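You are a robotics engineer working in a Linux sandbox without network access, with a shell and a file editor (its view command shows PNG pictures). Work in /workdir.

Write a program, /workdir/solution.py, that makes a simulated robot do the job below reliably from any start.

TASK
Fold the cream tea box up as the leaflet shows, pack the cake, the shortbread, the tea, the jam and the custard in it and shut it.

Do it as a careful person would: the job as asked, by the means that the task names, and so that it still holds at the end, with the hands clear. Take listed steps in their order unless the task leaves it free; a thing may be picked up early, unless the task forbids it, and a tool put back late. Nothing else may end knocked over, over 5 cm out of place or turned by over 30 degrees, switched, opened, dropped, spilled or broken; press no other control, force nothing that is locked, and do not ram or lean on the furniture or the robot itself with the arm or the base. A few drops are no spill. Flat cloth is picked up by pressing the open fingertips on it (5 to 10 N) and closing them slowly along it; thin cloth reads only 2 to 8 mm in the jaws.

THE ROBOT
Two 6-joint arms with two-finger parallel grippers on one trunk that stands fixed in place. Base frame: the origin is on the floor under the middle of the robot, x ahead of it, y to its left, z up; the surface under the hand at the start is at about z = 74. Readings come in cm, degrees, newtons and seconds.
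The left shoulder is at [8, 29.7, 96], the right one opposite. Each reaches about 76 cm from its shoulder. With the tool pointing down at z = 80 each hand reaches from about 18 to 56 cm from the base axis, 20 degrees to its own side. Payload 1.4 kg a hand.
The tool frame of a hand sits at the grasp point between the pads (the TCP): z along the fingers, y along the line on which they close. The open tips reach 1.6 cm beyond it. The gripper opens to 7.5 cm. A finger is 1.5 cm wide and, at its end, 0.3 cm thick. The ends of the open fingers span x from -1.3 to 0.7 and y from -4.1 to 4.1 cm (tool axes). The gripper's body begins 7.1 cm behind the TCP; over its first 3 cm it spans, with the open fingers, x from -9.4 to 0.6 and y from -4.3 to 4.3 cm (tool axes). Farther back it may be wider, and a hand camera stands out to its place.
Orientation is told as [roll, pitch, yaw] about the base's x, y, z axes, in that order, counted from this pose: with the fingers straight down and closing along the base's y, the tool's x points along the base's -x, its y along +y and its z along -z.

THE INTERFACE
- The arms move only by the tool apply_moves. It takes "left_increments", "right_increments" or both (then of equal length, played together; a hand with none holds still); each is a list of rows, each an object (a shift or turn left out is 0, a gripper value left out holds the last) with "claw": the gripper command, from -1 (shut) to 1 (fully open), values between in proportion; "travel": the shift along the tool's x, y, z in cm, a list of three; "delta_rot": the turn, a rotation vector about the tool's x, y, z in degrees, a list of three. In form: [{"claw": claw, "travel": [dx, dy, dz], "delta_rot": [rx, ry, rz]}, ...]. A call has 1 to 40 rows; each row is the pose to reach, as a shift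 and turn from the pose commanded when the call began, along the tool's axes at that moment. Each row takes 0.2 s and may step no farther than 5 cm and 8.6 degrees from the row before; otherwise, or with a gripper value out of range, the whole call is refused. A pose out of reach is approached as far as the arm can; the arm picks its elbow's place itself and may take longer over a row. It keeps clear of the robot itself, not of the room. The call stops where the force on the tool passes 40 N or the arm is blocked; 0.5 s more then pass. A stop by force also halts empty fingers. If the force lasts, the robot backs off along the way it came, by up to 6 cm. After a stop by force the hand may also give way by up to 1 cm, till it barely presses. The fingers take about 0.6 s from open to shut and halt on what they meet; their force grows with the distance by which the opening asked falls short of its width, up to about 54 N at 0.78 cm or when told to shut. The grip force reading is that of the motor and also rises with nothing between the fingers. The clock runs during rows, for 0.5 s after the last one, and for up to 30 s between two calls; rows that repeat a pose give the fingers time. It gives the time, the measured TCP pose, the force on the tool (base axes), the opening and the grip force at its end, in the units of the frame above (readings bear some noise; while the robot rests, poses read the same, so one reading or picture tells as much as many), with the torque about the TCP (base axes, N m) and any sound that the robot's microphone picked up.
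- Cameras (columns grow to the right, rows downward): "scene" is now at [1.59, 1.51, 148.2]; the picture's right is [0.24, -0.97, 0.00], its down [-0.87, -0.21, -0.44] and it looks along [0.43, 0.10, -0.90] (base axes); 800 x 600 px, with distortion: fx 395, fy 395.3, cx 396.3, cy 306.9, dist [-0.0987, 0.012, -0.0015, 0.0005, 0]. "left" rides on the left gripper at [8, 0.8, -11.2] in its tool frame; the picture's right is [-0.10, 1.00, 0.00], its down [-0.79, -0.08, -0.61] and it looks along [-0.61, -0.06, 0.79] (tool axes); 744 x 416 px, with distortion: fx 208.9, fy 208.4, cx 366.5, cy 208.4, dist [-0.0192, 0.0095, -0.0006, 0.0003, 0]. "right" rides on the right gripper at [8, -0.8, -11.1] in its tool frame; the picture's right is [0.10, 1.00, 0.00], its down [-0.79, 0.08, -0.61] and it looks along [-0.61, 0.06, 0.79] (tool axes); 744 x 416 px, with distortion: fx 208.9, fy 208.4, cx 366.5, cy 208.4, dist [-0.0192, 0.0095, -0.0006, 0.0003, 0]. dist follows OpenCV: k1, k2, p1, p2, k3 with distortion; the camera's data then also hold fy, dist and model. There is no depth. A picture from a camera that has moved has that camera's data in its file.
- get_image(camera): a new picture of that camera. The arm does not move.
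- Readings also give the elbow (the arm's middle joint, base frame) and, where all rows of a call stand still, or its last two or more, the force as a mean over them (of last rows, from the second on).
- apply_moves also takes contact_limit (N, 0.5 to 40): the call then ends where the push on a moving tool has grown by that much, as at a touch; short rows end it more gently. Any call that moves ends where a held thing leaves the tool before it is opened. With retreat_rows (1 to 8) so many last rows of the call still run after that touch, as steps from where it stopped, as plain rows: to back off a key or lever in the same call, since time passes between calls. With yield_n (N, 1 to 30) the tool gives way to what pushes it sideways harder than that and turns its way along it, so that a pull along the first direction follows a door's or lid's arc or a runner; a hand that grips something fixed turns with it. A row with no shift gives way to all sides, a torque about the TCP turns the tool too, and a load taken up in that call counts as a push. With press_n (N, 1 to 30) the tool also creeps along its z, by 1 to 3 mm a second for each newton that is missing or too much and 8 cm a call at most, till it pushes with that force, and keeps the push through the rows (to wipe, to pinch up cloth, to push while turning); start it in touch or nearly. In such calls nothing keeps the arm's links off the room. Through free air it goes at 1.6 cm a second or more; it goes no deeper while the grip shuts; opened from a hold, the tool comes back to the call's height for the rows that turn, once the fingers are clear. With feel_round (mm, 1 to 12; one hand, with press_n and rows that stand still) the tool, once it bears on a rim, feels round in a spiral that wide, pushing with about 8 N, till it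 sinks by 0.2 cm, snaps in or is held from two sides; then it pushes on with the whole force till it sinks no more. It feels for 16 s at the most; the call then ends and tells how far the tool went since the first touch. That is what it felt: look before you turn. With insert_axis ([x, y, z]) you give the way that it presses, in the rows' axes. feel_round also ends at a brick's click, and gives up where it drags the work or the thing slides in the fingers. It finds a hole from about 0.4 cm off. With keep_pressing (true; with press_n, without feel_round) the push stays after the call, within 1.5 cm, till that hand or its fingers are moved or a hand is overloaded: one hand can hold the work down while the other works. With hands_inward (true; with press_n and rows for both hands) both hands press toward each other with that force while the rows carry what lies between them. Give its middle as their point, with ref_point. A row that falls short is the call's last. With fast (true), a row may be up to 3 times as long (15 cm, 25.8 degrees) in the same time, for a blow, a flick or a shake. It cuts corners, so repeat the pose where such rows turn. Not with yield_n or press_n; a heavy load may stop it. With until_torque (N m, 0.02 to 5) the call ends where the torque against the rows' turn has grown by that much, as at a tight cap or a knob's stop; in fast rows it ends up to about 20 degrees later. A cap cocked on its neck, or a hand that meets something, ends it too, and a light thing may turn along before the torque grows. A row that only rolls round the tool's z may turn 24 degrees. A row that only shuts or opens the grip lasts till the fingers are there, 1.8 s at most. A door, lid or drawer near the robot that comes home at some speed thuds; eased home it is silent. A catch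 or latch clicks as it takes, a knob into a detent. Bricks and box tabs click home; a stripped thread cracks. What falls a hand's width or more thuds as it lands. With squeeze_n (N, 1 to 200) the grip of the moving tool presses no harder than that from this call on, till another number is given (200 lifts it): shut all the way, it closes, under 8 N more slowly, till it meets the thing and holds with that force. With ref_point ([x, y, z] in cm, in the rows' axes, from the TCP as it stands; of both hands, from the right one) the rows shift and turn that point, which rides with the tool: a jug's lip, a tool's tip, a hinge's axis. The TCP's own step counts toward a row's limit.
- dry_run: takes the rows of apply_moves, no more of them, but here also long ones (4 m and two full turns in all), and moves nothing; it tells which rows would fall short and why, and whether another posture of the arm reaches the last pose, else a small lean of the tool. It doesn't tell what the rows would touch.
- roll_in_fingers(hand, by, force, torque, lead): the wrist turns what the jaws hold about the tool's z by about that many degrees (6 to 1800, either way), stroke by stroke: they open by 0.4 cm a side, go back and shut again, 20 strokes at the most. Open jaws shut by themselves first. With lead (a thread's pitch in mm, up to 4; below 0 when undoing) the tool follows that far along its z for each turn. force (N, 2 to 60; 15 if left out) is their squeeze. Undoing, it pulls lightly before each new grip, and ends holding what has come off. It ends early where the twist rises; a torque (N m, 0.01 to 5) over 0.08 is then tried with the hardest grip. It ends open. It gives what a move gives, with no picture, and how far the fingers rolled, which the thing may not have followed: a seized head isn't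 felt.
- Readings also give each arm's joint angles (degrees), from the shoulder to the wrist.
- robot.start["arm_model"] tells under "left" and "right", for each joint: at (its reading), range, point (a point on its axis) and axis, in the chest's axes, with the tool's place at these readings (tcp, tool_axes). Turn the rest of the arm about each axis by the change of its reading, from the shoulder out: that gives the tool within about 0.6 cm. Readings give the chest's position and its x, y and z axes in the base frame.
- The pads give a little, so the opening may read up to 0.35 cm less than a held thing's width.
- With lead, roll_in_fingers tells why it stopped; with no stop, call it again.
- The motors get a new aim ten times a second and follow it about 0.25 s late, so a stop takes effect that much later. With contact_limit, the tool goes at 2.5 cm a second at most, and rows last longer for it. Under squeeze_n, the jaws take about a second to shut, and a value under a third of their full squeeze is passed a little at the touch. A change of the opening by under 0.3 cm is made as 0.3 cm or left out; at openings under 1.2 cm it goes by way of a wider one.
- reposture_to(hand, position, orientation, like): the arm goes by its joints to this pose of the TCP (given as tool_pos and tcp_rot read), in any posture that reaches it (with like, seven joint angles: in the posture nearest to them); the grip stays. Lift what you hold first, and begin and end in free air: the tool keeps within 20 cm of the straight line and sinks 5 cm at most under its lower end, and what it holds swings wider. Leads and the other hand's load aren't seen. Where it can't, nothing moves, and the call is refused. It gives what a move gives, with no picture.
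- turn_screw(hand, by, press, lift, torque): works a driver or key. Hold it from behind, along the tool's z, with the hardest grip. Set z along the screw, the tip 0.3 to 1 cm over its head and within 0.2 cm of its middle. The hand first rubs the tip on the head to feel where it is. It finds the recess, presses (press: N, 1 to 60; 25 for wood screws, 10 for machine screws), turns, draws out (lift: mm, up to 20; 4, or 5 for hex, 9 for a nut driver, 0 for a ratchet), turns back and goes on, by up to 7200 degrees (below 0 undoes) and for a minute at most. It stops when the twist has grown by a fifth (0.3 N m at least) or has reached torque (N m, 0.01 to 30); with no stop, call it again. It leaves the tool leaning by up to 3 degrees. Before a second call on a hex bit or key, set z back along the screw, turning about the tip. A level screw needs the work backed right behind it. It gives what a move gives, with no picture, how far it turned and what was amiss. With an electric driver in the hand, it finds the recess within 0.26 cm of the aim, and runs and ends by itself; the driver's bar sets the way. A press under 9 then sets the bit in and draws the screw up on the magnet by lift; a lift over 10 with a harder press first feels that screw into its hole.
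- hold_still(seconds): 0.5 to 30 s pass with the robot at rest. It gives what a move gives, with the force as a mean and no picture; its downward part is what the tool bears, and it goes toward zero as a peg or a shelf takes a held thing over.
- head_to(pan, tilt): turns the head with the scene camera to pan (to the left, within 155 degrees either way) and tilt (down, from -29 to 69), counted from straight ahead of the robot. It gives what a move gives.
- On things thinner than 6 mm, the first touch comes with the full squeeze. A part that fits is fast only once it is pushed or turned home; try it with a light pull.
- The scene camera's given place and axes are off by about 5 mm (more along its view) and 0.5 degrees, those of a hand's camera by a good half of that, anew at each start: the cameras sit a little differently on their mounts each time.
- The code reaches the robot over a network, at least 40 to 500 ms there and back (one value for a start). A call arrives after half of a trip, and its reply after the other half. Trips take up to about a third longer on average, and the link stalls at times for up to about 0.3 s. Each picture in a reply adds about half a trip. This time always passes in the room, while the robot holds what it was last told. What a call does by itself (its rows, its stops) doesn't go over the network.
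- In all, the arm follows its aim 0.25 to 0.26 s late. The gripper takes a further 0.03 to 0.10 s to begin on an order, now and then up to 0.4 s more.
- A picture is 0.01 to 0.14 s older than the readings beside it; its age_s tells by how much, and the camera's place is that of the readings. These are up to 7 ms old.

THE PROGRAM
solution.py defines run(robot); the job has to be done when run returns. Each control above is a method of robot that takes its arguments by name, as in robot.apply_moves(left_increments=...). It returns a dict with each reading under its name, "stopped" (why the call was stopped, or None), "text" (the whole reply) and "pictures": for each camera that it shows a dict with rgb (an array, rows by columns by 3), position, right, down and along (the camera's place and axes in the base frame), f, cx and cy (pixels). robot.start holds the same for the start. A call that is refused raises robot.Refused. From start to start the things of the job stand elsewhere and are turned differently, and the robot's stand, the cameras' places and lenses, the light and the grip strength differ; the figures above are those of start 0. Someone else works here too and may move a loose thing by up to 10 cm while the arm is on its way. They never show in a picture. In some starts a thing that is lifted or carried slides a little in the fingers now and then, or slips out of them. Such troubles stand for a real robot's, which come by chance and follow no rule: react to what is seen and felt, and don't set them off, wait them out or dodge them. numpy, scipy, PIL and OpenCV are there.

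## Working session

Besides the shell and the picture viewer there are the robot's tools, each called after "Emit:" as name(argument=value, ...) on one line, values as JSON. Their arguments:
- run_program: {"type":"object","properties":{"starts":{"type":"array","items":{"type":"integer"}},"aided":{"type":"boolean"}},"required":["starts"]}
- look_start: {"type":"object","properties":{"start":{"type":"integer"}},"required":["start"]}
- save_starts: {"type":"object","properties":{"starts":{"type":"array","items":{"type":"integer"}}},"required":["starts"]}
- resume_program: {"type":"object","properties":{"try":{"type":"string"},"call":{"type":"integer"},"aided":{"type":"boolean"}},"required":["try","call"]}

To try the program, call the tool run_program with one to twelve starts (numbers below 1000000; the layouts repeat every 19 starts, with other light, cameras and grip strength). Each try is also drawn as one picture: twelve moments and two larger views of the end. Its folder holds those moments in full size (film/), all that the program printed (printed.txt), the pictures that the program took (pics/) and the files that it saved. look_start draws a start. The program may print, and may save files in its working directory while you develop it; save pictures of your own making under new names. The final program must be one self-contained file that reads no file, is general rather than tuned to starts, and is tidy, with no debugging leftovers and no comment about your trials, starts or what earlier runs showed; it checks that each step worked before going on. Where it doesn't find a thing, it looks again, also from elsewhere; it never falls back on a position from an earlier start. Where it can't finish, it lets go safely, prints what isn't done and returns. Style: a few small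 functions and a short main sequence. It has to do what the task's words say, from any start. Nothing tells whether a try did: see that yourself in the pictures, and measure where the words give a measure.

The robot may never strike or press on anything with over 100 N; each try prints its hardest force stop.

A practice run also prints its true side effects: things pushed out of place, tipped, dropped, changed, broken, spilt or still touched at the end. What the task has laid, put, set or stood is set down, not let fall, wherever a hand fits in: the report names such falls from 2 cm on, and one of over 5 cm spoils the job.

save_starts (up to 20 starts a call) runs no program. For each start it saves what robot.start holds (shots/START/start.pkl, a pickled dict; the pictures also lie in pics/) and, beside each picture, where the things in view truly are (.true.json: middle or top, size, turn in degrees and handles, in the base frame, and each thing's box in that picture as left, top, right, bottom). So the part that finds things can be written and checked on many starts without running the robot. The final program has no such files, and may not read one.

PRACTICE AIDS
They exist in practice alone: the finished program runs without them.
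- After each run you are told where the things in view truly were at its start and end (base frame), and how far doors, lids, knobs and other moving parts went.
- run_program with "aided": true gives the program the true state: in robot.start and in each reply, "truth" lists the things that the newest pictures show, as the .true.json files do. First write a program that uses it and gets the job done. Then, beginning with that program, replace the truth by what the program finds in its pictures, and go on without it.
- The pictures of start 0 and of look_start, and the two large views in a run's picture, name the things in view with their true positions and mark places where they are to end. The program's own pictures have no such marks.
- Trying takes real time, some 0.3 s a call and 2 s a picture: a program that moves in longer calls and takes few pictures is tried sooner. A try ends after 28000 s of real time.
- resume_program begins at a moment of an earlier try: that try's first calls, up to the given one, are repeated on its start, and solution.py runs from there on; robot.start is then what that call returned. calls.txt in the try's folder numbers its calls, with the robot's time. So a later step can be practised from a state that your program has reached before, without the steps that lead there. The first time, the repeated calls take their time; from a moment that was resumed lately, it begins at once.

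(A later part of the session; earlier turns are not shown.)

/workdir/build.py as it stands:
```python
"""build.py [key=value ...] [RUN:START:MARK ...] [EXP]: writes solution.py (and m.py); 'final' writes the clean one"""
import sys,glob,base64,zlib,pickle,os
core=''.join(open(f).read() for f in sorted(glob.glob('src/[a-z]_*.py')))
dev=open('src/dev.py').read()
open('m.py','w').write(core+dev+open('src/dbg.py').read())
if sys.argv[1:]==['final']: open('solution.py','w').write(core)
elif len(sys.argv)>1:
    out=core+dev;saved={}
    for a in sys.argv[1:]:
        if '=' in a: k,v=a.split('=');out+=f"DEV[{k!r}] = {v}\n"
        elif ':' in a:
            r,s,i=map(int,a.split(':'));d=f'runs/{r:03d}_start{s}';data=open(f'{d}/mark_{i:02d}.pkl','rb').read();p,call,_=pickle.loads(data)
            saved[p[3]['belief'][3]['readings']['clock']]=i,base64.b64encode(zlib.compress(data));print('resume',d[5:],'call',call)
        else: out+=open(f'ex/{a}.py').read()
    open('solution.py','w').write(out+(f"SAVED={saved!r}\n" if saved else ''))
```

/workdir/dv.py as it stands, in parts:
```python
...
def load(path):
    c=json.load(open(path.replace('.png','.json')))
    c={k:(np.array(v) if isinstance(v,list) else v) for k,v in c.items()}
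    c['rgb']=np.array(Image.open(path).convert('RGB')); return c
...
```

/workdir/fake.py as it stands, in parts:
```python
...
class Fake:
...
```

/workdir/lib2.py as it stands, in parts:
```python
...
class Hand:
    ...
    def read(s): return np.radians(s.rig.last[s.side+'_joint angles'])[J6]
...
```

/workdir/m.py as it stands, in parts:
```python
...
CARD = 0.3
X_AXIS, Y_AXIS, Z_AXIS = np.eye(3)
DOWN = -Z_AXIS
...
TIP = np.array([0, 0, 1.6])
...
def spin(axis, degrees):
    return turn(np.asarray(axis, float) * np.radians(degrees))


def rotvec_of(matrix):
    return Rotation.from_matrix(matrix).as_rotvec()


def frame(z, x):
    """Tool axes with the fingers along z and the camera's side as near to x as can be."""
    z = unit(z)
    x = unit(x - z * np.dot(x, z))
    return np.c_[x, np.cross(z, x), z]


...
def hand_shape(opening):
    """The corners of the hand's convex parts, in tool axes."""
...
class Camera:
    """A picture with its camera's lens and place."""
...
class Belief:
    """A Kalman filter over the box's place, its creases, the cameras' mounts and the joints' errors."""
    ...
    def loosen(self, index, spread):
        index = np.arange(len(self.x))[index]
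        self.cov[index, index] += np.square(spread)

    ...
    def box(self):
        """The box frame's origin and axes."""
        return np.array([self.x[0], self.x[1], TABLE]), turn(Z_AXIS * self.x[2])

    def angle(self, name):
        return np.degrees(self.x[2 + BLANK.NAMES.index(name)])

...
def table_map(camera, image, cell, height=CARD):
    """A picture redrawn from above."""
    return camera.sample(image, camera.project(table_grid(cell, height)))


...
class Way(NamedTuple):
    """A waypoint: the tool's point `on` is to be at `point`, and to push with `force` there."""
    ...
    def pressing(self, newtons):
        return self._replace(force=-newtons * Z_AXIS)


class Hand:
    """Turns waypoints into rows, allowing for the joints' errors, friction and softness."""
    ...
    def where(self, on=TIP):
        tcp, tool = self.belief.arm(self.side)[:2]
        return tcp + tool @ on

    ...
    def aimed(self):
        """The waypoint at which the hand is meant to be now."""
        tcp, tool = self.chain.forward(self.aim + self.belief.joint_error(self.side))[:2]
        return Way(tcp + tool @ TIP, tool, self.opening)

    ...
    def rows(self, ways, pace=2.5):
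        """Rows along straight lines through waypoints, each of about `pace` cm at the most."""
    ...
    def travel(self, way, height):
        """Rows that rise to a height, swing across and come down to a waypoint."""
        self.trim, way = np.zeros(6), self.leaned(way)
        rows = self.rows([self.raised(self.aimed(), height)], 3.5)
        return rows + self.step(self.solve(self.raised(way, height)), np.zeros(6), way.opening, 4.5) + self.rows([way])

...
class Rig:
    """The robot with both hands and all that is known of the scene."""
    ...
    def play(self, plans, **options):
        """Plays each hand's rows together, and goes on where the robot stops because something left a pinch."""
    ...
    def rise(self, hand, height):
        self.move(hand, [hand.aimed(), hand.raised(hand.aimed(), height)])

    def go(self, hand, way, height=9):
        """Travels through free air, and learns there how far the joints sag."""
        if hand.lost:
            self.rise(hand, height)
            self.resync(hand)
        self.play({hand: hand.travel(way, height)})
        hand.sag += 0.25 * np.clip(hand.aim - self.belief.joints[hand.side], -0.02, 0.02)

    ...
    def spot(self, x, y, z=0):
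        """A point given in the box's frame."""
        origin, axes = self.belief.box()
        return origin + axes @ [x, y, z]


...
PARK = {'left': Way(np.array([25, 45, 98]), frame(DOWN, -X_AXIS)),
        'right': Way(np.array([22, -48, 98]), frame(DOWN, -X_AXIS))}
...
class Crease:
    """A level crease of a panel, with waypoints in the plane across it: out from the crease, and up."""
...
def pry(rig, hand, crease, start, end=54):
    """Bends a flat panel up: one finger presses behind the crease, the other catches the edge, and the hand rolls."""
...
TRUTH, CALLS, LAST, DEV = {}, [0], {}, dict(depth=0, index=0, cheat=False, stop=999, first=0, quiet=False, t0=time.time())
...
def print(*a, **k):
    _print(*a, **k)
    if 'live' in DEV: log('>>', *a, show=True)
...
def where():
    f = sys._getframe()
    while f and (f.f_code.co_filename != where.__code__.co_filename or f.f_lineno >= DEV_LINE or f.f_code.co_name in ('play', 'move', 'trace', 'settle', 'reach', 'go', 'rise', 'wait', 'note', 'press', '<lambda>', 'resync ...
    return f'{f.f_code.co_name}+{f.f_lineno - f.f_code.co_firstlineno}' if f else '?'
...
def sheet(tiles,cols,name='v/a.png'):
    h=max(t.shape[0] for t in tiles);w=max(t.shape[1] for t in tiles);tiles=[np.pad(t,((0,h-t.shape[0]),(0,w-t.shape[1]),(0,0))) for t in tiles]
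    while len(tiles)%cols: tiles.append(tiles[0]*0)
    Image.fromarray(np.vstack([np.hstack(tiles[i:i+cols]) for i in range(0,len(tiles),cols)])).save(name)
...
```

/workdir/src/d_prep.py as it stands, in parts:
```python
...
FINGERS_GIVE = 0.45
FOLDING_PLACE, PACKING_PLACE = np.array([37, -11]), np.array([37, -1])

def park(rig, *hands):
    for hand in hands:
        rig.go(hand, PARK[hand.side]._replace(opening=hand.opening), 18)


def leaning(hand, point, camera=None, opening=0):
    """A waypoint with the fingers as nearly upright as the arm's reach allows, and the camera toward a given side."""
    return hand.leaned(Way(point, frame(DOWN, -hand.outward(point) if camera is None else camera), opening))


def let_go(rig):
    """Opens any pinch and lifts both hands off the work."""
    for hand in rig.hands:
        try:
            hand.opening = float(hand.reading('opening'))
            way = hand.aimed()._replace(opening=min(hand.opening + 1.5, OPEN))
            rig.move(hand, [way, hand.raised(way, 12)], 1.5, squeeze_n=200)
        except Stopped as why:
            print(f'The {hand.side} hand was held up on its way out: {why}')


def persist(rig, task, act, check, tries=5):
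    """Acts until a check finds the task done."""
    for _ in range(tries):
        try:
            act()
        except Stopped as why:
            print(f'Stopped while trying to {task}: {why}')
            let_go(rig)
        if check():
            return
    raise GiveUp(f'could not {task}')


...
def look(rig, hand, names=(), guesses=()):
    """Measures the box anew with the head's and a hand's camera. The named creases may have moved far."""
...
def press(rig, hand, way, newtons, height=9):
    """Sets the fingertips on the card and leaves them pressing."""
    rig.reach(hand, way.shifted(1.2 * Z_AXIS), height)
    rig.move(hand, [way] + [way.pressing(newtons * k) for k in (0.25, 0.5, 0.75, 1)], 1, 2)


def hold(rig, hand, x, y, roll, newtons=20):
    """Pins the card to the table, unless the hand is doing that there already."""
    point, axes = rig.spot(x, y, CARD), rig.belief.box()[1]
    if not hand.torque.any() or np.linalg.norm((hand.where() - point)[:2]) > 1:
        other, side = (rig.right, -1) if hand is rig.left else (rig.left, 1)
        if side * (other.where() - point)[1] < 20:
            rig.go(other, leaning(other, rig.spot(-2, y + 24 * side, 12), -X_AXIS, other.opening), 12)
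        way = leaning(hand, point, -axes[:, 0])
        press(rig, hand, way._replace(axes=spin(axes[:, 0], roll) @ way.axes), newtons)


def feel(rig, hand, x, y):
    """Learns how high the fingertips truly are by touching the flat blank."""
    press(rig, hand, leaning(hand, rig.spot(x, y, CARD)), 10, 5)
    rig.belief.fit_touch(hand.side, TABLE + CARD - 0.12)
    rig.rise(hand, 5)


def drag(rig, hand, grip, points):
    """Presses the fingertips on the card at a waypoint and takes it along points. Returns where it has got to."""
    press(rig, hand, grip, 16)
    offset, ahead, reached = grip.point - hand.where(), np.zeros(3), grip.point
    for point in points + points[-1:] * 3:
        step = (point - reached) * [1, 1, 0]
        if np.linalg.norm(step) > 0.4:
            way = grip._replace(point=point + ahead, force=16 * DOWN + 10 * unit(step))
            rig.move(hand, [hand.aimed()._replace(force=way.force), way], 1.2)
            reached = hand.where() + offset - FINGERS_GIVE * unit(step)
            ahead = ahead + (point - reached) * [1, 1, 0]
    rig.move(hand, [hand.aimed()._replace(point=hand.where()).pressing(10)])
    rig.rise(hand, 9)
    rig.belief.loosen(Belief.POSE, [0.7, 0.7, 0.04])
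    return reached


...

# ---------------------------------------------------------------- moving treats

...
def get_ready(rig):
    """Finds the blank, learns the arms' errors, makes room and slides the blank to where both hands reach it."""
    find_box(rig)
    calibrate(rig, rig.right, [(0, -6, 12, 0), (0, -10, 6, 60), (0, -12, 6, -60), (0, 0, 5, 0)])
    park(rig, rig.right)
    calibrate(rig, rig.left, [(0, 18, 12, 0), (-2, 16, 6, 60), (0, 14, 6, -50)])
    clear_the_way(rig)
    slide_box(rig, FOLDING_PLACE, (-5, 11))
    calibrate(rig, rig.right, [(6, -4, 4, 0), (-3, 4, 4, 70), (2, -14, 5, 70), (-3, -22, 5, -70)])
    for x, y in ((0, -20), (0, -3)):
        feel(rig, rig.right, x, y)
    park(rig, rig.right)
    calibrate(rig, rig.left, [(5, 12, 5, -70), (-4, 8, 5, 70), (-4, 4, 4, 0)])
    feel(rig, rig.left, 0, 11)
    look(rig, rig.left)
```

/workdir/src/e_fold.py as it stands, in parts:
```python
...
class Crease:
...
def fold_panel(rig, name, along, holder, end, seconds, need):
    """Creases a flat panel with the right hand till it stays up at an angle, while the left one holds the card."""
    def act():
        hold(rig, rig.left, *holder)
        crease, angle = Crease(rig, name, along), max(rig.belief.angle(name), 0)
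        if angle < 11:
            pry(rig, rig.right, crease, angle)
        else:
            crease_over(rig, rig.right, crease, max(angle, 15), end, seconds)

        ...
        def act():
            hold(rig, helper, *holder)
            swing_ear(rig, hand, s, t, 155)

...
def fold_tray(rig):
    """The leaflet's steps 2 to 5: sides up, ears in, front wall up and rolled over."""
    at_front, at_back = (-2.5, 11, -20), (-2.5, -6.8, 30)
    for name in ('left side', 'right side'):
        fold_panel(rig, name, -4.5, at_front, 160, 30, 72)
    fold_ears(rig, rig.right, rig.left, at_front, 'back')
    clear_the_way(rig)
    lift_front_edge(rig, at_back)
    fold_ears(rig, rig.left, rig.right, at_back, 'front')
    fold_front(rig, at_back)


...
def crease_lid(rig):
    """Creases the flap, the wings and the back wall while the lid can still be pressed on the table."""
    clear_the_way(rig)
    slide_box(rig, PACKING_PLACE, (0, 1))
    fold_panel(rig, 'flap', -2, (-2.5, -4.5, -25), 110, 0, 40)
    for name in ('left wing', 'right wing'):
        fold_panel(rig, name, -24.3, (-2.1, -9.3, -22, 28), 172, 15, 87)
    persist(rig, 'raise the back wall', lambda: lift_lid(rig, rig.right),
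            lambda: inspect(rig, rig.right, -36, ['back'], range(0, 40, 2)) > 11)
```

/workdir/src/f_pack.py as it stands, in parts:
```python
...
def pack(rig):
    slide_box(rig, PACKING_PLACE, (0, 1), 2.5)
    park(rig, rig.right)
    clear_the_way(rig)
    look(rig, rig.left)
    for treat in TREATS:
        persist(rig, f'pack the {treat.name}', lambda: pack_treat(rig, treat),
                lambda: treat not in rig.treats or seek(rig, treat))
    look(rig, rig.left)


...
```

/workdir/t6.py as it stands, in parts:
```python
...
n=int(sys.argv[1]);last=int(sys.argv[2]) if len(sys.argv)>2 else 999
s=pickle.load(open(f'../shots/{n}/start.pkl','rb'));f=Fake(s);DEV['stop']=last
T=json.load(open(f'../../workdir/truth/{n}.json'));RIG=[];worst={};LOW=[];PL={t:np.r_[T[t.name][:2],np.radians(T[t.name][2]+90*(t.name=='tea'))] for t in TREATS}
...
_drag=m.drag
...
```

```bash
cd /workdir && awk '$1>=88 && $1<=122' runs/066_start5/moves.log | cut -c1-220; echo; awk '$1>=129 && $1<=256' runs/066_start10/moves.log | grep -v "press\|hold" | cut -c1-200 | head -70
```

```text
89 hold+8 r aim [3. -10. 1.5] tips [3.5 -9.6 1.6] F [1. 1. -2.] w 0.0 40.3 |
90 hold+8 r aim [3. -10. 1.5] tips [3.3 -9.7 1.6] F [-1. -1. -0.] w 0.0 40.1 |
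91 hold+8 r aim [3. -10. 1.5] tips [3.2 -9.9 1.6] F [-3. -1. 2.] w 0.0 39.8 |
92 hold+8 r aim [3. -10. 1.5] tips [3.1 -10. 1.6] F [-1. -1. 2.] w 0.0 40.3 |
93 hold+8 r aim [3. -10. 0.3] tips [2.8 -10.4 -0.] F [-0. -1. 15.] w 0.0 40.5 |
95 drag+2 l aim [-5. 11. 1.5] tips [-4.7 11.5 1.9] F [-8. -1. 1.] w 0.0 41.3 |
96 drag+2 l aim [-5. 11. 1.5] tips [-4.8 11.3 1.6] F [-7. -1. 2.] w 0.0 41.2 |
97 drag+2 l aim [-5. 11. 1.5] tips [-4.9 11.2 1.5] F [-2. 0. 1.] w 0.0 40.9 |
98 drag+2 l aim [-5. 11. 0.3] tips [-5.5 11. -0.1] F [-2. 0. 23.] w 0.0 40.9 |
99 drag+8 l aim [-6.7 10.5 0.4] tips [-6.7 10.5 0.4] F [1. 1. 1.] w 0.0 41.2 | [45.1 -20.8 -47.]
100 let_go+6 l aim [-6.7 10.5 12.] tips [-7.1 11.5 10.5] [-6.9 10. 10.5] F [-1. -0. -2.] w 1.49 0.0 | [45.1 -20.8 -46.]
101 let_go+6 r aim [2.6 -10.3 12.] tips [2.9 -9.2 12.4] [2.9 -10.6 11.8] F [-1. -1. -2.] w 1.46 0.0 |
104 hold+8 r aim [2.6 -10.1 12.] tips [2.6 -9.4 12.3] [2.5 -10.7 11.8] F [-1. -1. -2.] w 1.46 0.0 |
107 hold+8 r aim [3. -10. 1.5] tips [4. -9.5 1.8] F [-1. -1. -1.] w 0.0 43.7 |
108 hold+8 r aim [3. -10. 1.5] tips [3. -10. 1.3] F [3. 1. -2.] w 0.0 42.8 |
109 hold+8 r aim [3. -10. 0.3] tips [2.9 -10.3 -0.1] F [0. -0. 15.] w 0.0 42.3 |
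110 drag+2 l aim [-6.1 10.9 12.] tips [-6.7 11.7 10.7] [-6.5 10.2 10.6] F [2. 0. -3.] w 1.49 0.0 |
113 drag+2 l aim [-5. 11. 1.5] tips [-4.6 11.1 1.5] F [8. 0. -1.] w 0.0 43.3 |
114 drag+2 l aim [-5. 11. 1.5] tips [-4.5 11.2 1.6] F [9. 1. -1.] w 0.0 42.9 |
115 drag+2 l aim [-5. 11. 1.5] tips [-4.9 11. 1.5] F [2. 0. -2.] w 0.0 42.5 |
116 drag+2 l aim [-5. 11. 0.3] tips [-5.7 10.7 -0.1] F [-8. 0. 19.] w 0.0 43.5 |
117 drag+8 l aim [-6.9 10.1 0.4] tips [-6.9 10.1 0.4] F [1. 0. 3.] w 0.0 42.8 | [44.7 -20.7 -45.]
118 let_go+6 l aim [-6.9 10.1 12.] tips [-7.3 11.1 11.] [-7.1 9.6 11.] F [-1. 1. -2.] w 1.49 0.0 |
119 let_go+6 r aim [2.8 -10.1 12.] tips [3.3 -8.9 12.4] [3.3 -10.3 11.9] F [0. 0. -2.] w 1.49 0.0 |
122 hold+8 r aim [2.9 -10. 12.] tips [3.1 -9. 12.4] [3.1 -10.4 11.9] F [1. 0. -2.] w 1.49 0.0 |

135 drag+2 l aim [-5. 11. 1.5] tips [-4.5 11.2 1.2] F [4. -6. 0.] w 0.0 34.8 |
136 drag+2 l aim [-5. 11. 1.5] tips [-4.8 11.1 1.2] F [4. -6. -1.] w 0.0 34.6 |
137 drag+2 l aim [-5. 11. 1.5] tips [-5. 11.3 1.1] F [6. -9. -1.] w 0.0 34.9 |
138 drag+2 l aim [-5. 11. 1.5] tips [-4.9 10.7 2.] F [0. 1. -2.] w 0.0 34.0 |
139 drag+2 l aim [-5. 11. 0.3] tips [-5.6 11.2 -0.1] F [3. -4. 17.] w 0.0 34.7 |
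140 drag+8 l aim [-2.5 11.8 0.3] tips [-3.3 12.5 -0.] F [-4. -8. 12.] w 0.0 34.7 | [45. -21.2 4.]
141 drag+8 l aim [-1.9 11.4 0.3] tips [-3.1 12.1 -0.] F [-10. 8. 13.] w 0.0 34.6 |
142 drag+8 l aim [-1.5 11. 0.3] tips [-3.1 11.9 0.1] F [-0. -3. 12.] w 0.0 34.7 |
143 drag+8 l aim [-1.3 10.7 0.3] tips [-3. 11.9 0.] F [-10. 10. 14.] w 0.0 34.7 |
144 drag+11 l aim [-3. 11.9 0.] tips [-3.6 11.7 0.2] F [3. -4. 8.] w 0.0 34.2 |
145 drag+12 l aim [-3. 11.9 9.] tips [-3. 11.1 9.4] F [1. 0. -2.] w 0.0 33.7 |
146 turn_box+10 r aim [3. -10. 9.] tips [3.4 -9.8 8.8] F [0. -1. -3.] w 0.0 39.0 |
154 drag+2 l aim [-5. 11. 1.5] tips [-5.1 11.3 0.7] F [5. -4. -2.] w 0.0 35.2 |
155 drag+2 l aim [-5. 11. 1.5] tips [-4.7 10.6 1.7] F [0. -1. -3.] w 0.0 34.1 |
156 drag+2 l aim [-5. 11. 1.5] tips [-5. 11. 1.5] F [4. -6. -2.] w 0.0 34.5 |
157 drag+2 l aim [-5. 11. 0.3] tips [-5.6 11.5 -0.1] F [-4. 5. 17.] w 0.0 34.7 |
158 drag+8 l aim [-3.5 11.5 0.3] tips [-4.2 12.5 -0.1] F [-11. 1. 14.] w 0.0 35.0 | [45.3 -21. 3.]
159 drag+8 l aim [-2.9 11.3 0.3] tips [-4.1 12.3 0.1] F [-3. -5. 12.] w 0.0 34.5 |
160 drag+8 l aim [-2.5 10.9 0.3] tips [-4.2 12.1 0.1] F [-1. -3. 13.] w 0.0 34.5 |
161 drag+8 l aim [-2.1 10.5 0.3] tips [-4.1 12.1 -0.1] F [-8. 6. 15.] w 0.0 34.7 |
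162 drag+11 l aim [-4.1 12.1 -0.1] tips [-4.7 12. 0.1] F [3. -5. 10.] w 0.0 35.1 |
163 drag+12 l aim [-4.1 12.1 9.] tips [-3.9 11.6 9.2] F [1. -1. -2.] w 0.0 34.2 |
164 turn_box+10 r aim [3. -10. 9.] tips [3. -10. 8.4] F [1. 0. -1.] w 0.0 39.2 |
169 drag+2 r aim [-0. -1. 1.5] tips [-3.4 -0.9 1.4] [4.1 -0.9 1.5] F [-4. -1. 1.] w 7.49 0.0 |
170 drag+2 r aim [0. -1. 1.5] tips [-3.4 -0.9 1.5] [4.1 -0.9 1.6] F [-3. -1. 1.] w 7.49 0.0 |
171 drag+2 r aim [-0. -1. 1.5] tips [-3.8 -1. 1.6] [3.7 -1. 1.6] F [0. 0. 2.] w 7.49 0.0 |
172 drag+2 r aim [-0. -1. 0.3] tips [-4.2 -1.1 -0.] [3.3 -1.1 -0.1] F [-1. 2. 18.] w 7.49 0.0 |
173 drag+8 r aim [-7.1 9.3 0.3] tips [-11.5 9. 0.1] [-4. 9.1 0.] F [5. -5. 11.] w 7.49 0.0 | [39.6 -13.6 8.]
174 drag+8 r aim [-7.2 9.7 0.3] tips [-11.6 10.1 0.1] [-4.1 10.1 0.] F [-4. -8. 13.] w 7.49 0.0 | [39.4 -12.8 8.]
175 drag+8 r aim [-7.1 9.3 0.3] tips [-10.6 8.1 0.1] [-3.1 7.9 0.1] F [1. 8. 13.] w 7.49 0.1 | [40.1 -13.8 7.]
176 drag+8 r aim [-7.6 10. 0.3] tips [-11.9 9.9 0.1] [-4.4 10.1 0.] F [6. -3. 10.] w 7.49 0.0 | [39.3 -12.8 8.]
177 drag+11 r aim [-8.2 10. 0.1] tips [-11.9 9.9 0.2] [-4.4 10. 0.2] F [3. 3. 8.] w 7.49 0.0 |
178 drag+12 r aim [-8.2 10. 9.] tips [-11.5 10. 9.] [-4. 10. 9.2] F [-0. 0. -2.] w 7.49 0.0 |
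186 drag+2 l aim [-5. 11. 1.5] tips [-4.3 10.7 1.4] F [-3. 6. 1.] w 0.0 34.5 |
187 drag+2 l aim [-5. 11. 1.5] tips [-4.8 11.2 1.2] F [2. -1. -0.] w 0.0 34.7 |
188 drag+2 l aim [-5. 11. 1.5] tips [-4.9 11. 1.5] F [-0. 2. -2.] w 0.0 34.5 |
189 drag+2 l aim [-5. 11. 0.3] tips [-5.1 11. -0.1] F [1. 1. 17.] w 0.0 34.4 |
190 drag+8 l aim [-1.7 12. 0.3] tips [-2.4 12.5 -0.1] F [-12. 2. 15.] w 0.0 34.8 | [39.9 -12.1 5.]
191 drag+8 l aim [-0.7 11.6 0.3] tips [-2.1 12.4 -0.1] F [-12. 6. 12.] w 0.0 34.5 |
192 drag+8 l aim [-0. 11.1 0.3] tips [-2. 12.3 -0.1] F [-12. 9. 12.] w 0.0 34.5 | [39.9 -12.1 4.]
193 drag+8 l aim [0.5 10.5 0.3] tips [-1.8 12.1 -0.] F [-10. 11. 12.] w 0.0 34.0 |
194 drag+11 l aim [-1.8 12.1 -0.] tips [-2.2 11.9 0.] F [3. -4. 9.] w 0.0 34.4 |
195 drag+12 l aim [-1.8 12.1 9.] tips [-1.7 11.7 8.8] F [1. 0. -2.] w 0.0 34.3 |
196 turn_box+10 r aim [3. -10. 9.] tips [3.6 -9.5 9.1] F [0. -1. -2.] w 0.0 39.3 |
205 drag+2 l aim [-5. 11. 0.3] tips [-5. 10.8 -0.1] F [-1. 1. 17.] w 0.0 34.1 |
206 drag+8 l aim [-3.2 11.6 0.3] tips [-3.2 12. -0.1] F [-11. 1. 14.] w 0.0 34.5 | [40.4 -11.7 2.]
207 drag+8 l aim [-2.8 11.2 0.3] tips [-3.2 11.7 -0.] F [-9. 9. 12.] w 0.0 34.8 |
208 drag+8 l aim [-2.5 10.6 0.3] tips [-3.4 11.5 -0.1] F [-8. 12. 13.] w 0.0 34.6 |
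209 drag+8 l aim [-2.1 10.1 0.3] tips [-3.2 11.7 -0.1] F [-9. 11. 13.] w 0.0 34.2 |
210 drag+11 l aim [-3.2 11.7 -0.1] tips [-3.4 11.7 0.] F [2. -4. 9.] w 0.0 34.5 |
211 drag+12 l aim [-3.2 11.7 9.] tips [-2.6 11.4 8.6] F [-0. -1. -2.] w 0.0 34.3 |
212 turn_box+10 r aim [3. -10. 9.] tips [3.2 -9.5 8.8] F [-0. -0. -2.] w 0.0 39.7 |
217 drag+2 r aim [-0. -1. 0.3] tips [-3.8 -0.9 -0.] [3.7 -0.9 -0.] F [-1. 2. 16.] w 7.49 0.0 |
218 drag+8 r aim [-2.6 -0.2 0.3] tips [-7.1 -0.3 -0.] [0.3 -0.2 -0.2] F [8. -0. 12.] w 7.49 0.1 | [38.1 -11.3 3.]
219 drag+8 r aim [-2.2 0. 0.3] tips [-5.6 0.4 0.] [1.9 0.5 0.1] F [-7. -5. 10.] w 7.49 0.2 | [38.7 -10.7 3.]
220 drag+8 r aim [-2.6 -0.3 0.3] tips [-7.5 -0.9 -0.1] [-0. -0.9 -0.2] F [7. 5. 15.] w 7.49 0.1 | [37.7 -11.5 3.]
221 drag+8 r aim [-1.8 0.1 0.3] tips [-4.9 0.5 0.1] [2.5 0.6 0.2] F [-8. -3. 11.] w 7.49 0.2 | [39.4 -10.5 2.]
222 drag+11 r aim [-1.2 0.6 0.1] tips [-5. 0.6 0.1] [2.5 0.7 0.1] F [-4. -1. 10.] w 7.49 0.1 |
223 drag+12 r aim [-1.2 0.6 9.] tips [-4.4 0.9 8.9] [3.1 0.9 9.1] F [-1. -1. -2.] w 7.49 0.1 |
228 drag+2 r aim [0. -1. 1.5] tips [-3.6 -1. 1.2] [3.9 -1. 1.2] F [-4. -4. 2.] w 7.49 0.0 |
229 drag+2 r aim [-0. -1. 1.5] tips [-3.5 -0.9 1.4] [4. -0.9 1.5] F [-0. 1. -3.] w 7.49 0.0 |
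230 drag+2 r aim [0. -1. 1.5] tips [-3.7 -0.8 1.4] [3.8 -0.7 1.5] F [3. 1. -2.] w 7.49 0.1 |
231 drag+2 r aim [-0. -1. 1.5] tips [-3.7 -1.1 1.5] [3.8 -1.1 1.5] F [4. 2. -2.] w 7.49 0.0 |
232 drag+2 r aim [-0. -1. 0.3] tips [-4.1 -1.2 -0.] [3.4 -1.2 -0.1] F [-3. 1. 14.] w 7.49 0.1 |
233 drag+8 r aim [-1.7 -1.4 0.3] tips [-6.5 -1.8 -0.1] [1. -1.8 -0.2] F [8. 2. 13.] w 7.49 0.0 | [38.2 -11. 3.]
234 drag+11 r aim [-2.7 -1.8 -0.1] tips [-6. -1.5 0.1] [1.5 -1.5 0.2] F [5. 2. 8.] w 7.49 0.1 |
235 drag+12 r aim [-2.7 -1.8 9.] tips [-5.9 -1.5 9.2] [1.6 -1.5 9.3] F [1. -1. -1.] w 7.49 0.3 |
241 drag+2 l aim [-5. 11. 1.5] tips [-4.4 10.8 1.5] F [-2. 3. 0.] w 0.0 35.0 |
242 drag+2 l aim [-5. 11. 1.5] tips [-4.9 11.1 1.3] F [3. -4. -2.] w 0.0 34.8 |
243 drag+2 l aim [-5. 11. 0.3] tips [-5. 11.1 -0.1] F [-0. 1. 16.] w 0.0 34.6 |
```

View /workdir/runs/066_start5/film.png

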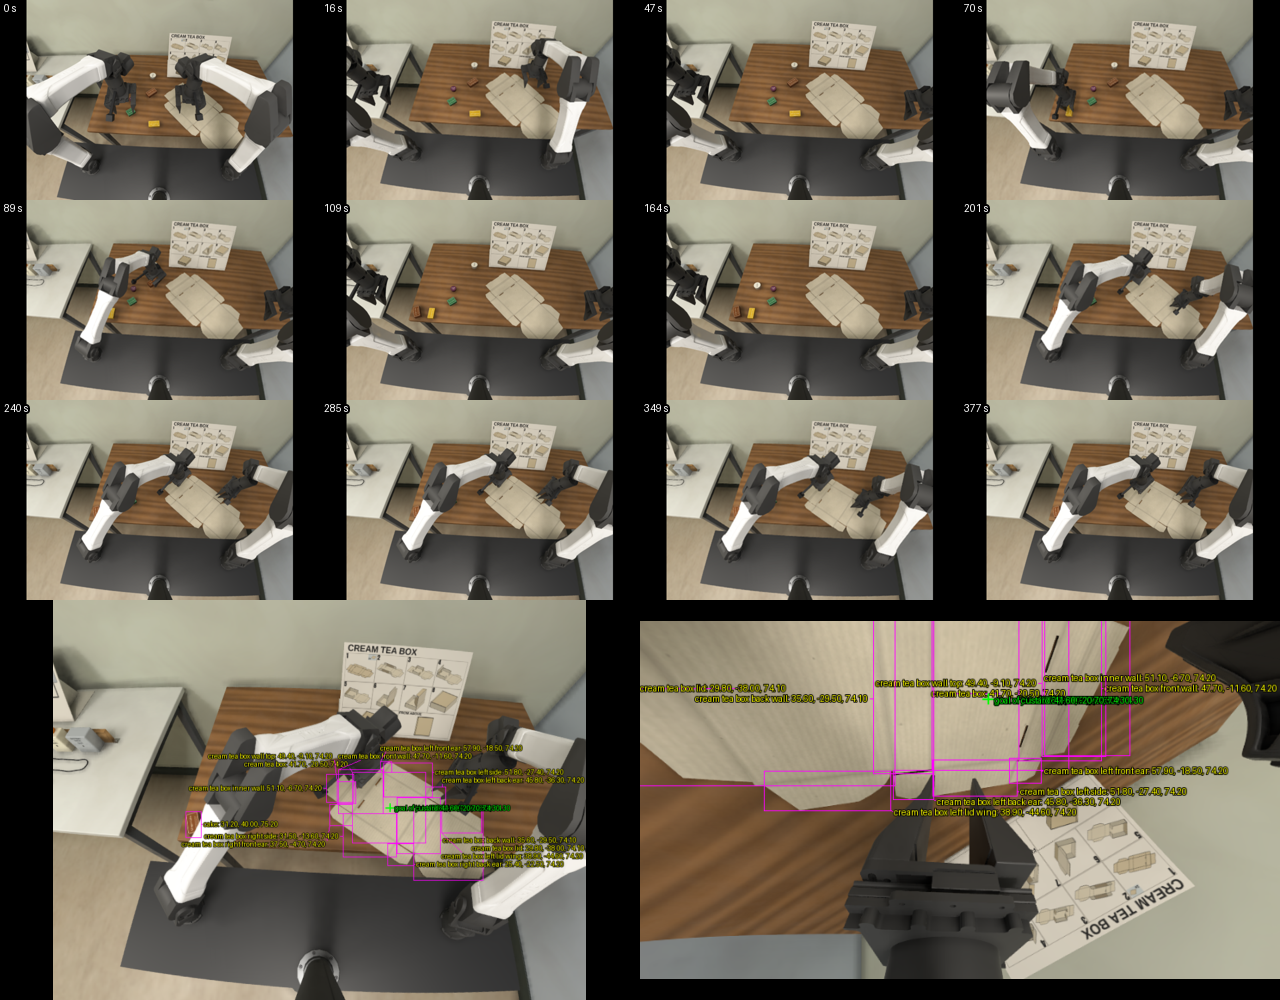

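```bash
cd /workdir && python3 - <<'E'
s=open('src/d_prep.py').read()
a=s.index('def hold(');b=s.index('def feel(')
s=s[:a]+'''def rolled(rig, point, roll):
    """A waypoint for shut fingers, with the hand rolled about the box's X by so many degrees."""
    x = rig.belief.box()[1][:, 0]
    return Way(point, spin(x, roll) @ frame(DOWN, -x))


def hold(rig, hand, x, y, roll, newtons=20):
    """Pins the card to the table, unless the hand is doing that there already."""
    point = rig.spot(x, y, CARD)
    if not hand.torque.any() or np.linalg.norm((hand.where() - point)[:2]) > 1:
        other, side = (rig.right, -1) if hand is rig.left else (rig.left, 1)
        if side * (other.where() - point) @ rig.belief.box()[1][:, 1] < 19:
            rig.go(other, leaning(other, rig.spot(0, y + 24 * side, 12), -X_AXIS, other.opening), 12)
        press(rig, hand, rolled(rig, point, roll), newtons)


'''+s[b:]
a=s.index('def drag(');b=s.index('# ---------------------------------------------------------------- moving treats')
s=s[:a]+'''def drag_box(rig, goal, lead):
    """Slides the card to a place with both hands, the left one at Y = lead, and squares it up on the way."""
    def tips():
        return np.array([complex(*hand.where()[:2]) for hand in rig.hands])

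    for hand, y, roll in zip(rig.hands, (lead, lead - 21), (-20, 20)):
        hold(rig, hand, np.clip(35 - rig.spot(0, y)[0], -5, 5), y, roll, 16)
    centre, yaw, goal = complex(*rig.belief.x[:2]), rig.belief.x[2], complex(*goal)
    grips = (tips() - centre) * np.exp(-1j * yaw)
    for _ in range(9):
        now, plans = centre + grips * np.exp(1j * yaw), {}
        distance = np.abs(goal + grips - now).max()
        if distance < 0.5:
            break
        share = min(1, 5 / distance)
        steps = centre + share * (goal - centre) + grips * np.exp(1j * yaw * (1 - share)) - now
        headings = steps / np.maximum(np.abs(steps), 0.5)
        for hand, step, heading, roll in zip(rig.hands, steps, headings, (-20, 20)):
            loaded = hand.aimed()._replace(force=np.array([7 * heading.real, 7 * heading.imag, -16]))
            way = rolled(rig, loaded.point + [step.real, step.imag, 0], roll)._replace(force=loaded.force)
            plans[hand] = hand.rows([loaded]) + hand.rows([way], abs(step) / 5.5 + 0.001)
        rig.play(plans)
        reached = tips() - FINGERS_GIVE * headings
        yaw = np.angle(np.diff(reached) / np.diff(grips))[0]
        centre = (reached - grips * np.exp(1j * yaw)).mean()
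        rig.belief.x[Belief.POSE] = centre.real, centre.imag, yaw
    rig.belief.loosen(Belief.POSE, [0.7, 0.7, 0.04])
    rig.play({hand: hand.rows([hand.aimed()._replace(point=hand.where()).pressing(10)]) for hand in rig.hands})
    for hand in rig.hands:
        rig.rise(hand, 9)


def slide_box(rig, goal, lead):
    """Brings the box to a place, square to the robot."""
    def there():
        return (np.abs(rig.belief.x[Belief.POSE] - [*goal, 0]) < [0.8, 1.5, 0.055]).all()

    def check():
        park(rig, rig.left)
        look(rig, rig.right)
        return there()

    if not there():
        persist(rig, 'slide the box into place', lambda: drag_box(rig, goal, lead), check, 8)


'''+s[b:]
s=s.replace("slide_box(rig, FOLDING_PLACE, (-5, 11))","slide_box(rig, (CLOSE_IN, FOLDING_Y), 11)")
s=s.replace("FOLDING_PLACE, PACKING_PLACE = np.array([37, -11]), np.array([37, -1])","CLOSE_IN, FARTHER_OUT = 36.5, 39\nFOLDING_Y, PACKING_Y = -11, -1")
s=s.replace('''        try:
            act()
        except Stopped as why:
            print(f'Stopped while trying to {task}: {why}')
            let_go(rig)
        if check():
            return
''','''        attempt(rig, task, act)
        if attempt(rig, task, check):
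            return
''').replace('''def persist(''','''def attempt(rig, task, act):
    """What an action returns. If it is stopped, the hands let go."""
    try:
        return act()
    except Stopped as why:
        print(f'Stopped while trying to {task}: {why}')
        let_go(rig)


def persist(''')
open('src/d_prep.py','w').write(s)
s=open('src/e_fold.py').read()
s=s.replace('''    for name in ('left side', 'right side'):
        fold_panel(''','''    for name, x in (('left side', CLOSE_IN), ('right side', FARTHER_OUT)):
        slide_box(rig, (x, FOLDING_Y), 11)
        fold_panel(''')
s=s.replace("slide_box(rig, PACKING_PLACE, (0, 1))","slide_box(rig, (FARTHER_OUT, PACKING_Y), 1)")
s=s.replace('''    for name in ('left wing', 'right wing'):
        fold_panel(''','''    for name, x in (('right wing', FARTHER_OUT), ('left wing', CLOSE_IN)):
        slide_box(rig, (x, PACKING_Y), 1)
        fold_panel(''')
open('src/e_fold.py','w').write(s)
s=open('src/f_pack.py').read().replace("    slide_box(rig, PACKING_PLACE, (0, 1), 2.5)\n","");open('src/f_pack.py','w').write(s)
s=open('t6.py').read()
a=s.index('_drag=');b=s.index('NEXT=')
s=s[:a]+'''_drag=m.drag_box
def drag(rig,goal,lead): _drag(rig,goal,lead);rig.belief.x[:3]=*goal,0
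m.drag_box=drag
_lean=Hand.leaned;LEAN={}
def leaned(h,w):
    r=_lean(h,w);a=np.degrees(np.linalg.norm(rotvec_of(w.axes.T@r.axes)));k=(DEV['index'],m.where().split('+')[0],h.side[0])
    if a>1: LEAN[k]=max(LEAN.get(k,0),round(a))
    return r
Hand.leaned=leaned
'''+s[b:]+'''    print('leans',*[f'{k[0]}{k[1]}{k[2]}:{v}' for k,v in LEAN.items()])
'''
s=s.replace("m.where().split('+')[0],h.side[0])","WH(),h.side[0])").replace("_lean=Hand","""def WH():
    f=sys._getframe(2)
    while f.f_code.co_name in('rows','travel','move','trace','go','reach','settle','press','leaning','rise','<dictcomp>','<lambda>'): f=f.f_back
    return f.f_code.co_name
_lean=Hand""")
open('t6.py','w').write(s)
E
python3 build.py; cat fake.py | head -50; (OMP_NUM_THREADS=1 timeout 500 python3 t6.py 5 2>&1 | tail -20) & (OMP_NUM_THREADS=1 timeout 500 python3 t6.py 4 2>&1 | tail -20); wait
```

```text
"""Kinematic stand-in for the robot: checks row limits and reach."""
from m import *
class Fake:
    class Refused(Exception): pass
    def __init__(s,start):
        s.start=start;s.ch={k:Chain(start,k) for k in('left','right')}
        s.q={k:np.radians(start[k+'_joint angles'])[Chain.JOINTS] for k in s.ch};s.cmd={k:s.ch[k].forward(s.q[k])[:2] for k in s.ch};s.w={k:7.5 for k in s.ch};s.t=0;s.hook=None
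    def reply(s):
        r=dict(stopped=None,text='',clock=s.t)
        for k in s.ch:
            p,R=s.ch[k].forward(s.q[k])[:2];r[k+'_tool_pos']=p;r[k+'_tcp_rot']=Rotation.from_matrix(R@np.diag([-1,1,-1])).as_euler('xyz',degrees=True)
            r[k+'_joint angles']=np.insert(np.degrees(s.q[k]),2,0);r[k+'_opening']=s.w[k];r[k+'_gripper_force']=0;r[k+'_wrist_force']=np.zeros(3);r[k+'_moment']=np.zeros(3)
        return r
    def apply_moves(s,**kw):
        base=dict(s.cmd);rows={k:kw[k+'_increments'] for k in s.ch if k+'_increments' in kw};n=len(list(rows.values())[0]);assert n<=40
        for i in range(n):
            for k in rows:
                w=rows[k][i];p=base[k][0]+base[k][1]@w['travel'];R=base[k][1]@turn(np.radians(w['delta_rot']))
                assert np.linalg.norm(p-s.cmd[k][0])<5 and np.degrees(np.linalg.norm(rotvec_of(R.T@s.cmd[k][1])))<8.6
                s.cmd[k]=p,R;s.q[k],e=s.ch[k].inverse(p,R,s.q[k],0);s.w[k]=(w['claw']+1)*3.75
                if e>.1: print('  fake: miss',k,e,p)
            s.t+=.2
            if s.hook: s.hook(s)
        s.t+=.7;return s.reply()
    def reposture_to(s,hand,position,orientation):
        s.cmd[hand]=np.array(position),tool_axes(orientation);s.q[hand]=s.ch[hand].inverse(*s.cmd[hand],s.q[hand],0)[0];return s.reply()
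    def hold_still(s,seconds): s.t+=seconds;return s.reply()
    def head_to(s,**kw): return s.reply()
    def get_image(s,camera): return dict(pictures=s.start['pictures'])
  tea [26. 16.]->[35. 30.] lean 0 roll 0 room 2.1;  jam [38. 18.]->[28. 21.] lean 0 roll 0 room 2.1;The box is folded, packed and shut.

start 4 robot s 1234 cpu 27
(16, 'drag_box') 2.3 left-table
 (17, 'pry') 1.1 right.r1-beam
 (26, 'drag_box') 1.5 left-table
 (29, 'hold') -1.0 left-table
 (29, 'pry') 1.8 right.r1-beam
 (30, 'hold') 2.0 left-table
 (31, 'hold') 2.3 left-table
 (32, 'hold') -0.5 left-table

max y of low hand by x: {20: -99.0, 25: 12.3, 30: 14.0, 35: 14.6, 40: 16.6, 45: 16.2, 50: 16.9, 55: 5.6}
leans 21pryl:18 24lock_tabsl:2 32lift_lidr:6 36putl:2
  shor [32.  4.]->[31. 30.] lean 0 roll 0 room 2.1;  cake [55.  7.]->[31. 21.] lean 15 roll 0 room 2.1;  cust [70.  7.]->[50. 30.] lean 48 roll -0 room 1.4;The box is folded, packed and shut.

start 5 robot s 1283 cpu 54
(5, 'pick') 1.5 left-table
 (5, 'put') 2.0 left-table
 (6, 'drag_box') 2.1 left-table
 (16, 'drag_box') 2.3 left-table
 (17, 'pry') 1.7 L.j5-R.j4
 (26, 'drag_box') 1.5 left-table
 (29, 'hold') -1.0 left-table
 (29, 'pry') 1.8 right.r1-beam
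 (30, 'hold') 2.0 left-table
 (31, 'hold') 2.3 left-table
 (32, 'hold') -0.5 left-table

max y of low hand by x: {20: -99.0, 25: 12.3, 30: 14.0, 35: 14.7, 40: 16.6, 45: 16.2, 50: 16.9, 55: 5.6}
leans 4calibratel:14 5pickl:2 6holdl:32 6drag_boxl:18 21pryl:18 24lock_tabsl:2 32lift_lidr:6 36putl:2
```

```bash
cd /workdir && cat col.py; cat truth/4.json; echo; cat truth/16.json; python3 - <<'E'
from m import *
tiles=[]
for n in (4,16,13,1):
    s=pickle.load(open(f'shots/{n}/start.pkl','rb'));c=Camera(s['pictures']['scene'])
    im=table_map(c,c.rgb,0.2,0)[75:400,100:500][::-1,::-1].copy()
    for x in range(20,80,10): cv2.line(im,(0,325-int((x-15)/.2)),(12,325-int((x-15)/.2)),(255,0,0),1);cv2.putText(im,str(x),(14,329-int((x-15)/.2)),0,.35,(255,0,0))
    for y in range(-40,30,10): cv2.putText(im,str(y),(400-int((y+50)/.2)-8,12),0,.35,(255,0,0))
    tiles.append(im)
sheet(tiles,2)
E
```

```text
"""distances between the arms' parts (development only)"""
from m import *
def gjk(A,B):
    v=A.mean(0)-B.mean(0);S=np.zeros((0,3))
    from scipy.optimize import nnls
    for _ in range(25):
        w=A[(A@v).argmin()]-B[(B@v).argmax()]
        if len(S) and v@v-v@w<1e-3*(v@v)+1e-6: break
        S=np.vstack([S,w]);l=nnls(np.vstack([S.T,1e3*np.ones(len(S))]),np.r_[0,0,0,1e3])[0];v=l@S;S=S[l>0]
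        if v@v<1e-6: return 0.
    return np.sqrt(v@v)
def parts(chain,q,opening=7.5):
    t,R,P,A=chain.forward(q);H=[p@R.T+t for p in hand_shape(opening)]
    j5=P[4]-A[4]*((P[4]-t)@A[4]-(np.array([-4.4,0,-16.6])@R.T)@A[4])
    return dict(f1=H[0],r1=H[1],f2=H[2],r2=H[3],body=H[4],neck=H[5],cam=H[6],wrist=np.array([j5,P[3]]),j5=np.array([P[4],j5]),j4=np.array([P[3]-3*A[3],P[3]+3*A[3]]),fore=np.array([P[2],P[3]]))
RAD=dict(f1=.3,r1=.6,f2=.3,r2=.6,body=.8,neck=.8,cam=0,wrist=3.5,j5=5.2,j4=4.2,fore=4.2)
BEAM=block((-7,13.3),(-42,42),(81,87.5))
def clearance(chains,q,w):
    a,b=(parts(chains[k],q[k],w[k]) for k in('left','right'));best=(99,'')
    for i in a:
        for j in b:
            if np.linalg.norm(a[i].mean(0)-b[j].mean(0))<26: best=min(best,(round(gjk(a[i],b[j])-RAD[i]-RAD[j],1),f'L.{i}-R.{j}'))
    for k in chains:
        p=parts(chains[k],q[k],7.5)
        for i in('r1','r2','body','f1','f2'):
            if p[i][:,0].min()<20: best=min(best,(round(gjk(p[i],BEAM)-2.2,1),f'{k}.{i}-beam'))
        z=min(p[i][:,2].min() for i in('cam','body'))-TABLE
        if z<3: best=min(best,(round(z,1),f'{k}-table'))
    return best
def walls(belief,side,q,w,skip=()):
    rots,sh=belief.placed()[:2];p=parts(belief.chains[side],q+belief.joint_error(side),w);best=(99,'')
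    for k,(n,v) in enumerate(BLANK.PANELS.items()):
        o=np.c_[np.array(v[3]),np.zeros(len(v[3]))]@rots[k].T+sh[k]
        if o[:,2].max()<TABLE+1 or n in skip: continue
        for i in('f1','f2','r1','r2','body','cam'): best=min(best,(round(gjk(p[i],o)-.15,1),f'{side}.{i}-{n}'))
    return best
{"cake": [25.2, 30.5, -166.0], "shortbread": [46.8, 20.2, 110.0], "tea": [25.9, 16.0, 123.0], "jam": [38.4, 17.5, 0.0], "custard": [43.0, 36.0, 102.0], "box": [32.5, -9.1, -33.0], "near": 20.0, "left": 49.0}
{"cake": [54.6, 18.5, 78.0], "shortbread": [38.5, 10.9, -24.0], "tea": [22.0, 13.4, -13.0], "jam": [34.5, 18.1, -138.0], "custard": [32.5, 29.8, 160.0], "box": [28.1, -14.9, -6.0], "near": 20.0, "left": 50.0}
```

View /workdir/v/a.png

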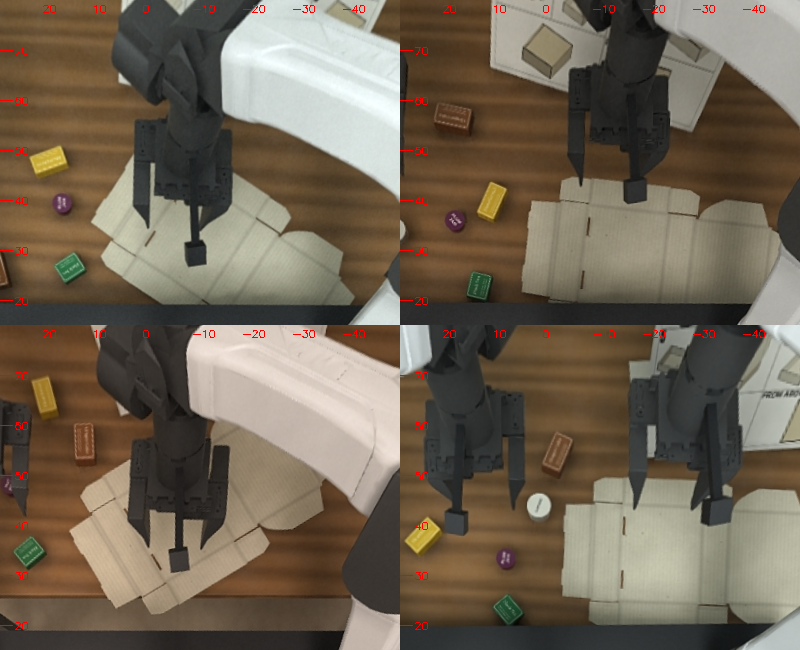

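```bash
cd /workdir && python3 - <<'E'
from fake import *
s=pickle.load(open('shots/4/start.pkl','rb'));rig=Rig(Fake(s));rig.belief.x[:3]=39,-1,0
h=rig.left;h.lost=False
def show(rows):
    for p,R,w in rows[::2]:
        P=[q@R.T+p for q in hand_shape(0)];print((p+R@TIP).round(),R[:,2].round(2),R[:,0].round(2),round(min(P[4][:,2].min(),P[6][:,2].min())-74,1),end=' | ')
    print()
h.travel(PARK['left'],18)
show(h.travel(rolled(rig,rig.spot(-2.1,-9.3,1.5),-22),9))
print(np.degrees(h.aim),np.degrees(h.chain.low),np.degrees(h.chain.high))
E
```

```text
[25. 45. 97.] [-0.02 -0.   -1.  ] [-1.    0.01  0.02] 31.8 | [30. 43. 96.] [ 0.02 -0.01 -1.  ] [-1.    0.   -0.02] 30.8 | [35. 38. 95.] [ 0.06 -0.04 -1.  ] [-1.   -0.01 -0.06] 29.3 | [39. 33. 93.] [ 0.09 -0.08 -0.99] [-1.   -0.01 -0.09] 27.6 | [42. 27. 92.] [ 0.11 -0.12 -0.99] [-0.99 -0.02 -0.11] 25.8 | [44. 20. 90.] [ 0.12 -0.18 -0.98] [-0.99 -0.02 -0.11] 23.8 | [45. 12. 88.] [ 0.11 -0.23 -0.97] [-0.99 -0.02 -0.11] 21.7 | [44.  4. 87.] [ 0.09 -0.29 -0.95] [-1.   -0.02 -0.08] 19.5 | [41. -4. 85.] [ 0.05 -0.34 -0.94] [-1.   -0.01 -0.04] 17.3 | [ 37. -11.  83.] [-0.01 -0.39 -0.92] [-1.   -0.    0.01] 14.9 | [ 36. -10.  77.] [-0.02 -0.37 -0.93] [-1.   -0.    0.03] 9.2 | 
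[43.48 56.44 73.31 34.71 74.22 45.64] [-148.  -88.    2.  -88.    2. -118.] [173. 118. 175.  88. 178. 118.]
```

```bash
cd /workdir && python3 - <<'E'
from fake import *
import m
s=pickle.load(open('shots/4/start.pkl','rb'));DEV['quiet']=True
_lean=Hand.leaned;L=[]
def leaned(h,w):
    r=_lean(h,w);L.append(round(np.degrees(np.linalg.norm(rotvec_of(w.axes.T@r.axes)))));return r
Hand.leaned=leaned
for x,y,al in ((36.5,-11,-2.3),(37.3,-12.5,-2.3),(39,-11,-2.3),(39,-11,-5.2),(39,-9,-2.3),(39,-8,-2.3)):
    rig=Rig(Fake(s));rig.belief.x[:3]=x,y,0;L.clear();pry(rig,rig.left,Crease(rig,'inner',al),0,62);print(x,y,al,L[-16:])
E
```

```text
36.5 -11 -2.3 [0, 0, 0, 0, 0, 0, 0, 0, 0, 6, 10, 14, 14, 0, 0, 0]
37.3 -12.5 -2.3 [0, 0, 0, 0, 0, 0, 0, 0, 4, 8, 12, 18, 16, 0, 0, 0]
39 -11 -2.3 [0, 0, 0, 0, 0, 0, 0, 0, 4, 8, 12, 18, 16, 0, 0, 0]
39 -11 -5.2 [0, 0, 0, 0, 0, 0, 0, 0, 0, 4, 10, 14, 14, 0, 0, 0]
39 -9 -2.3 [0, 0, 0, 0, 0, 0, 0, 0, 0, 4, 10, 14, 14, 0, 0, 0]
39 -8 -2.3 [0, 0, 0, 0, 0, 0, 0, 0, 0, 4, 8, 12, 12, 0, 0, 0]
```

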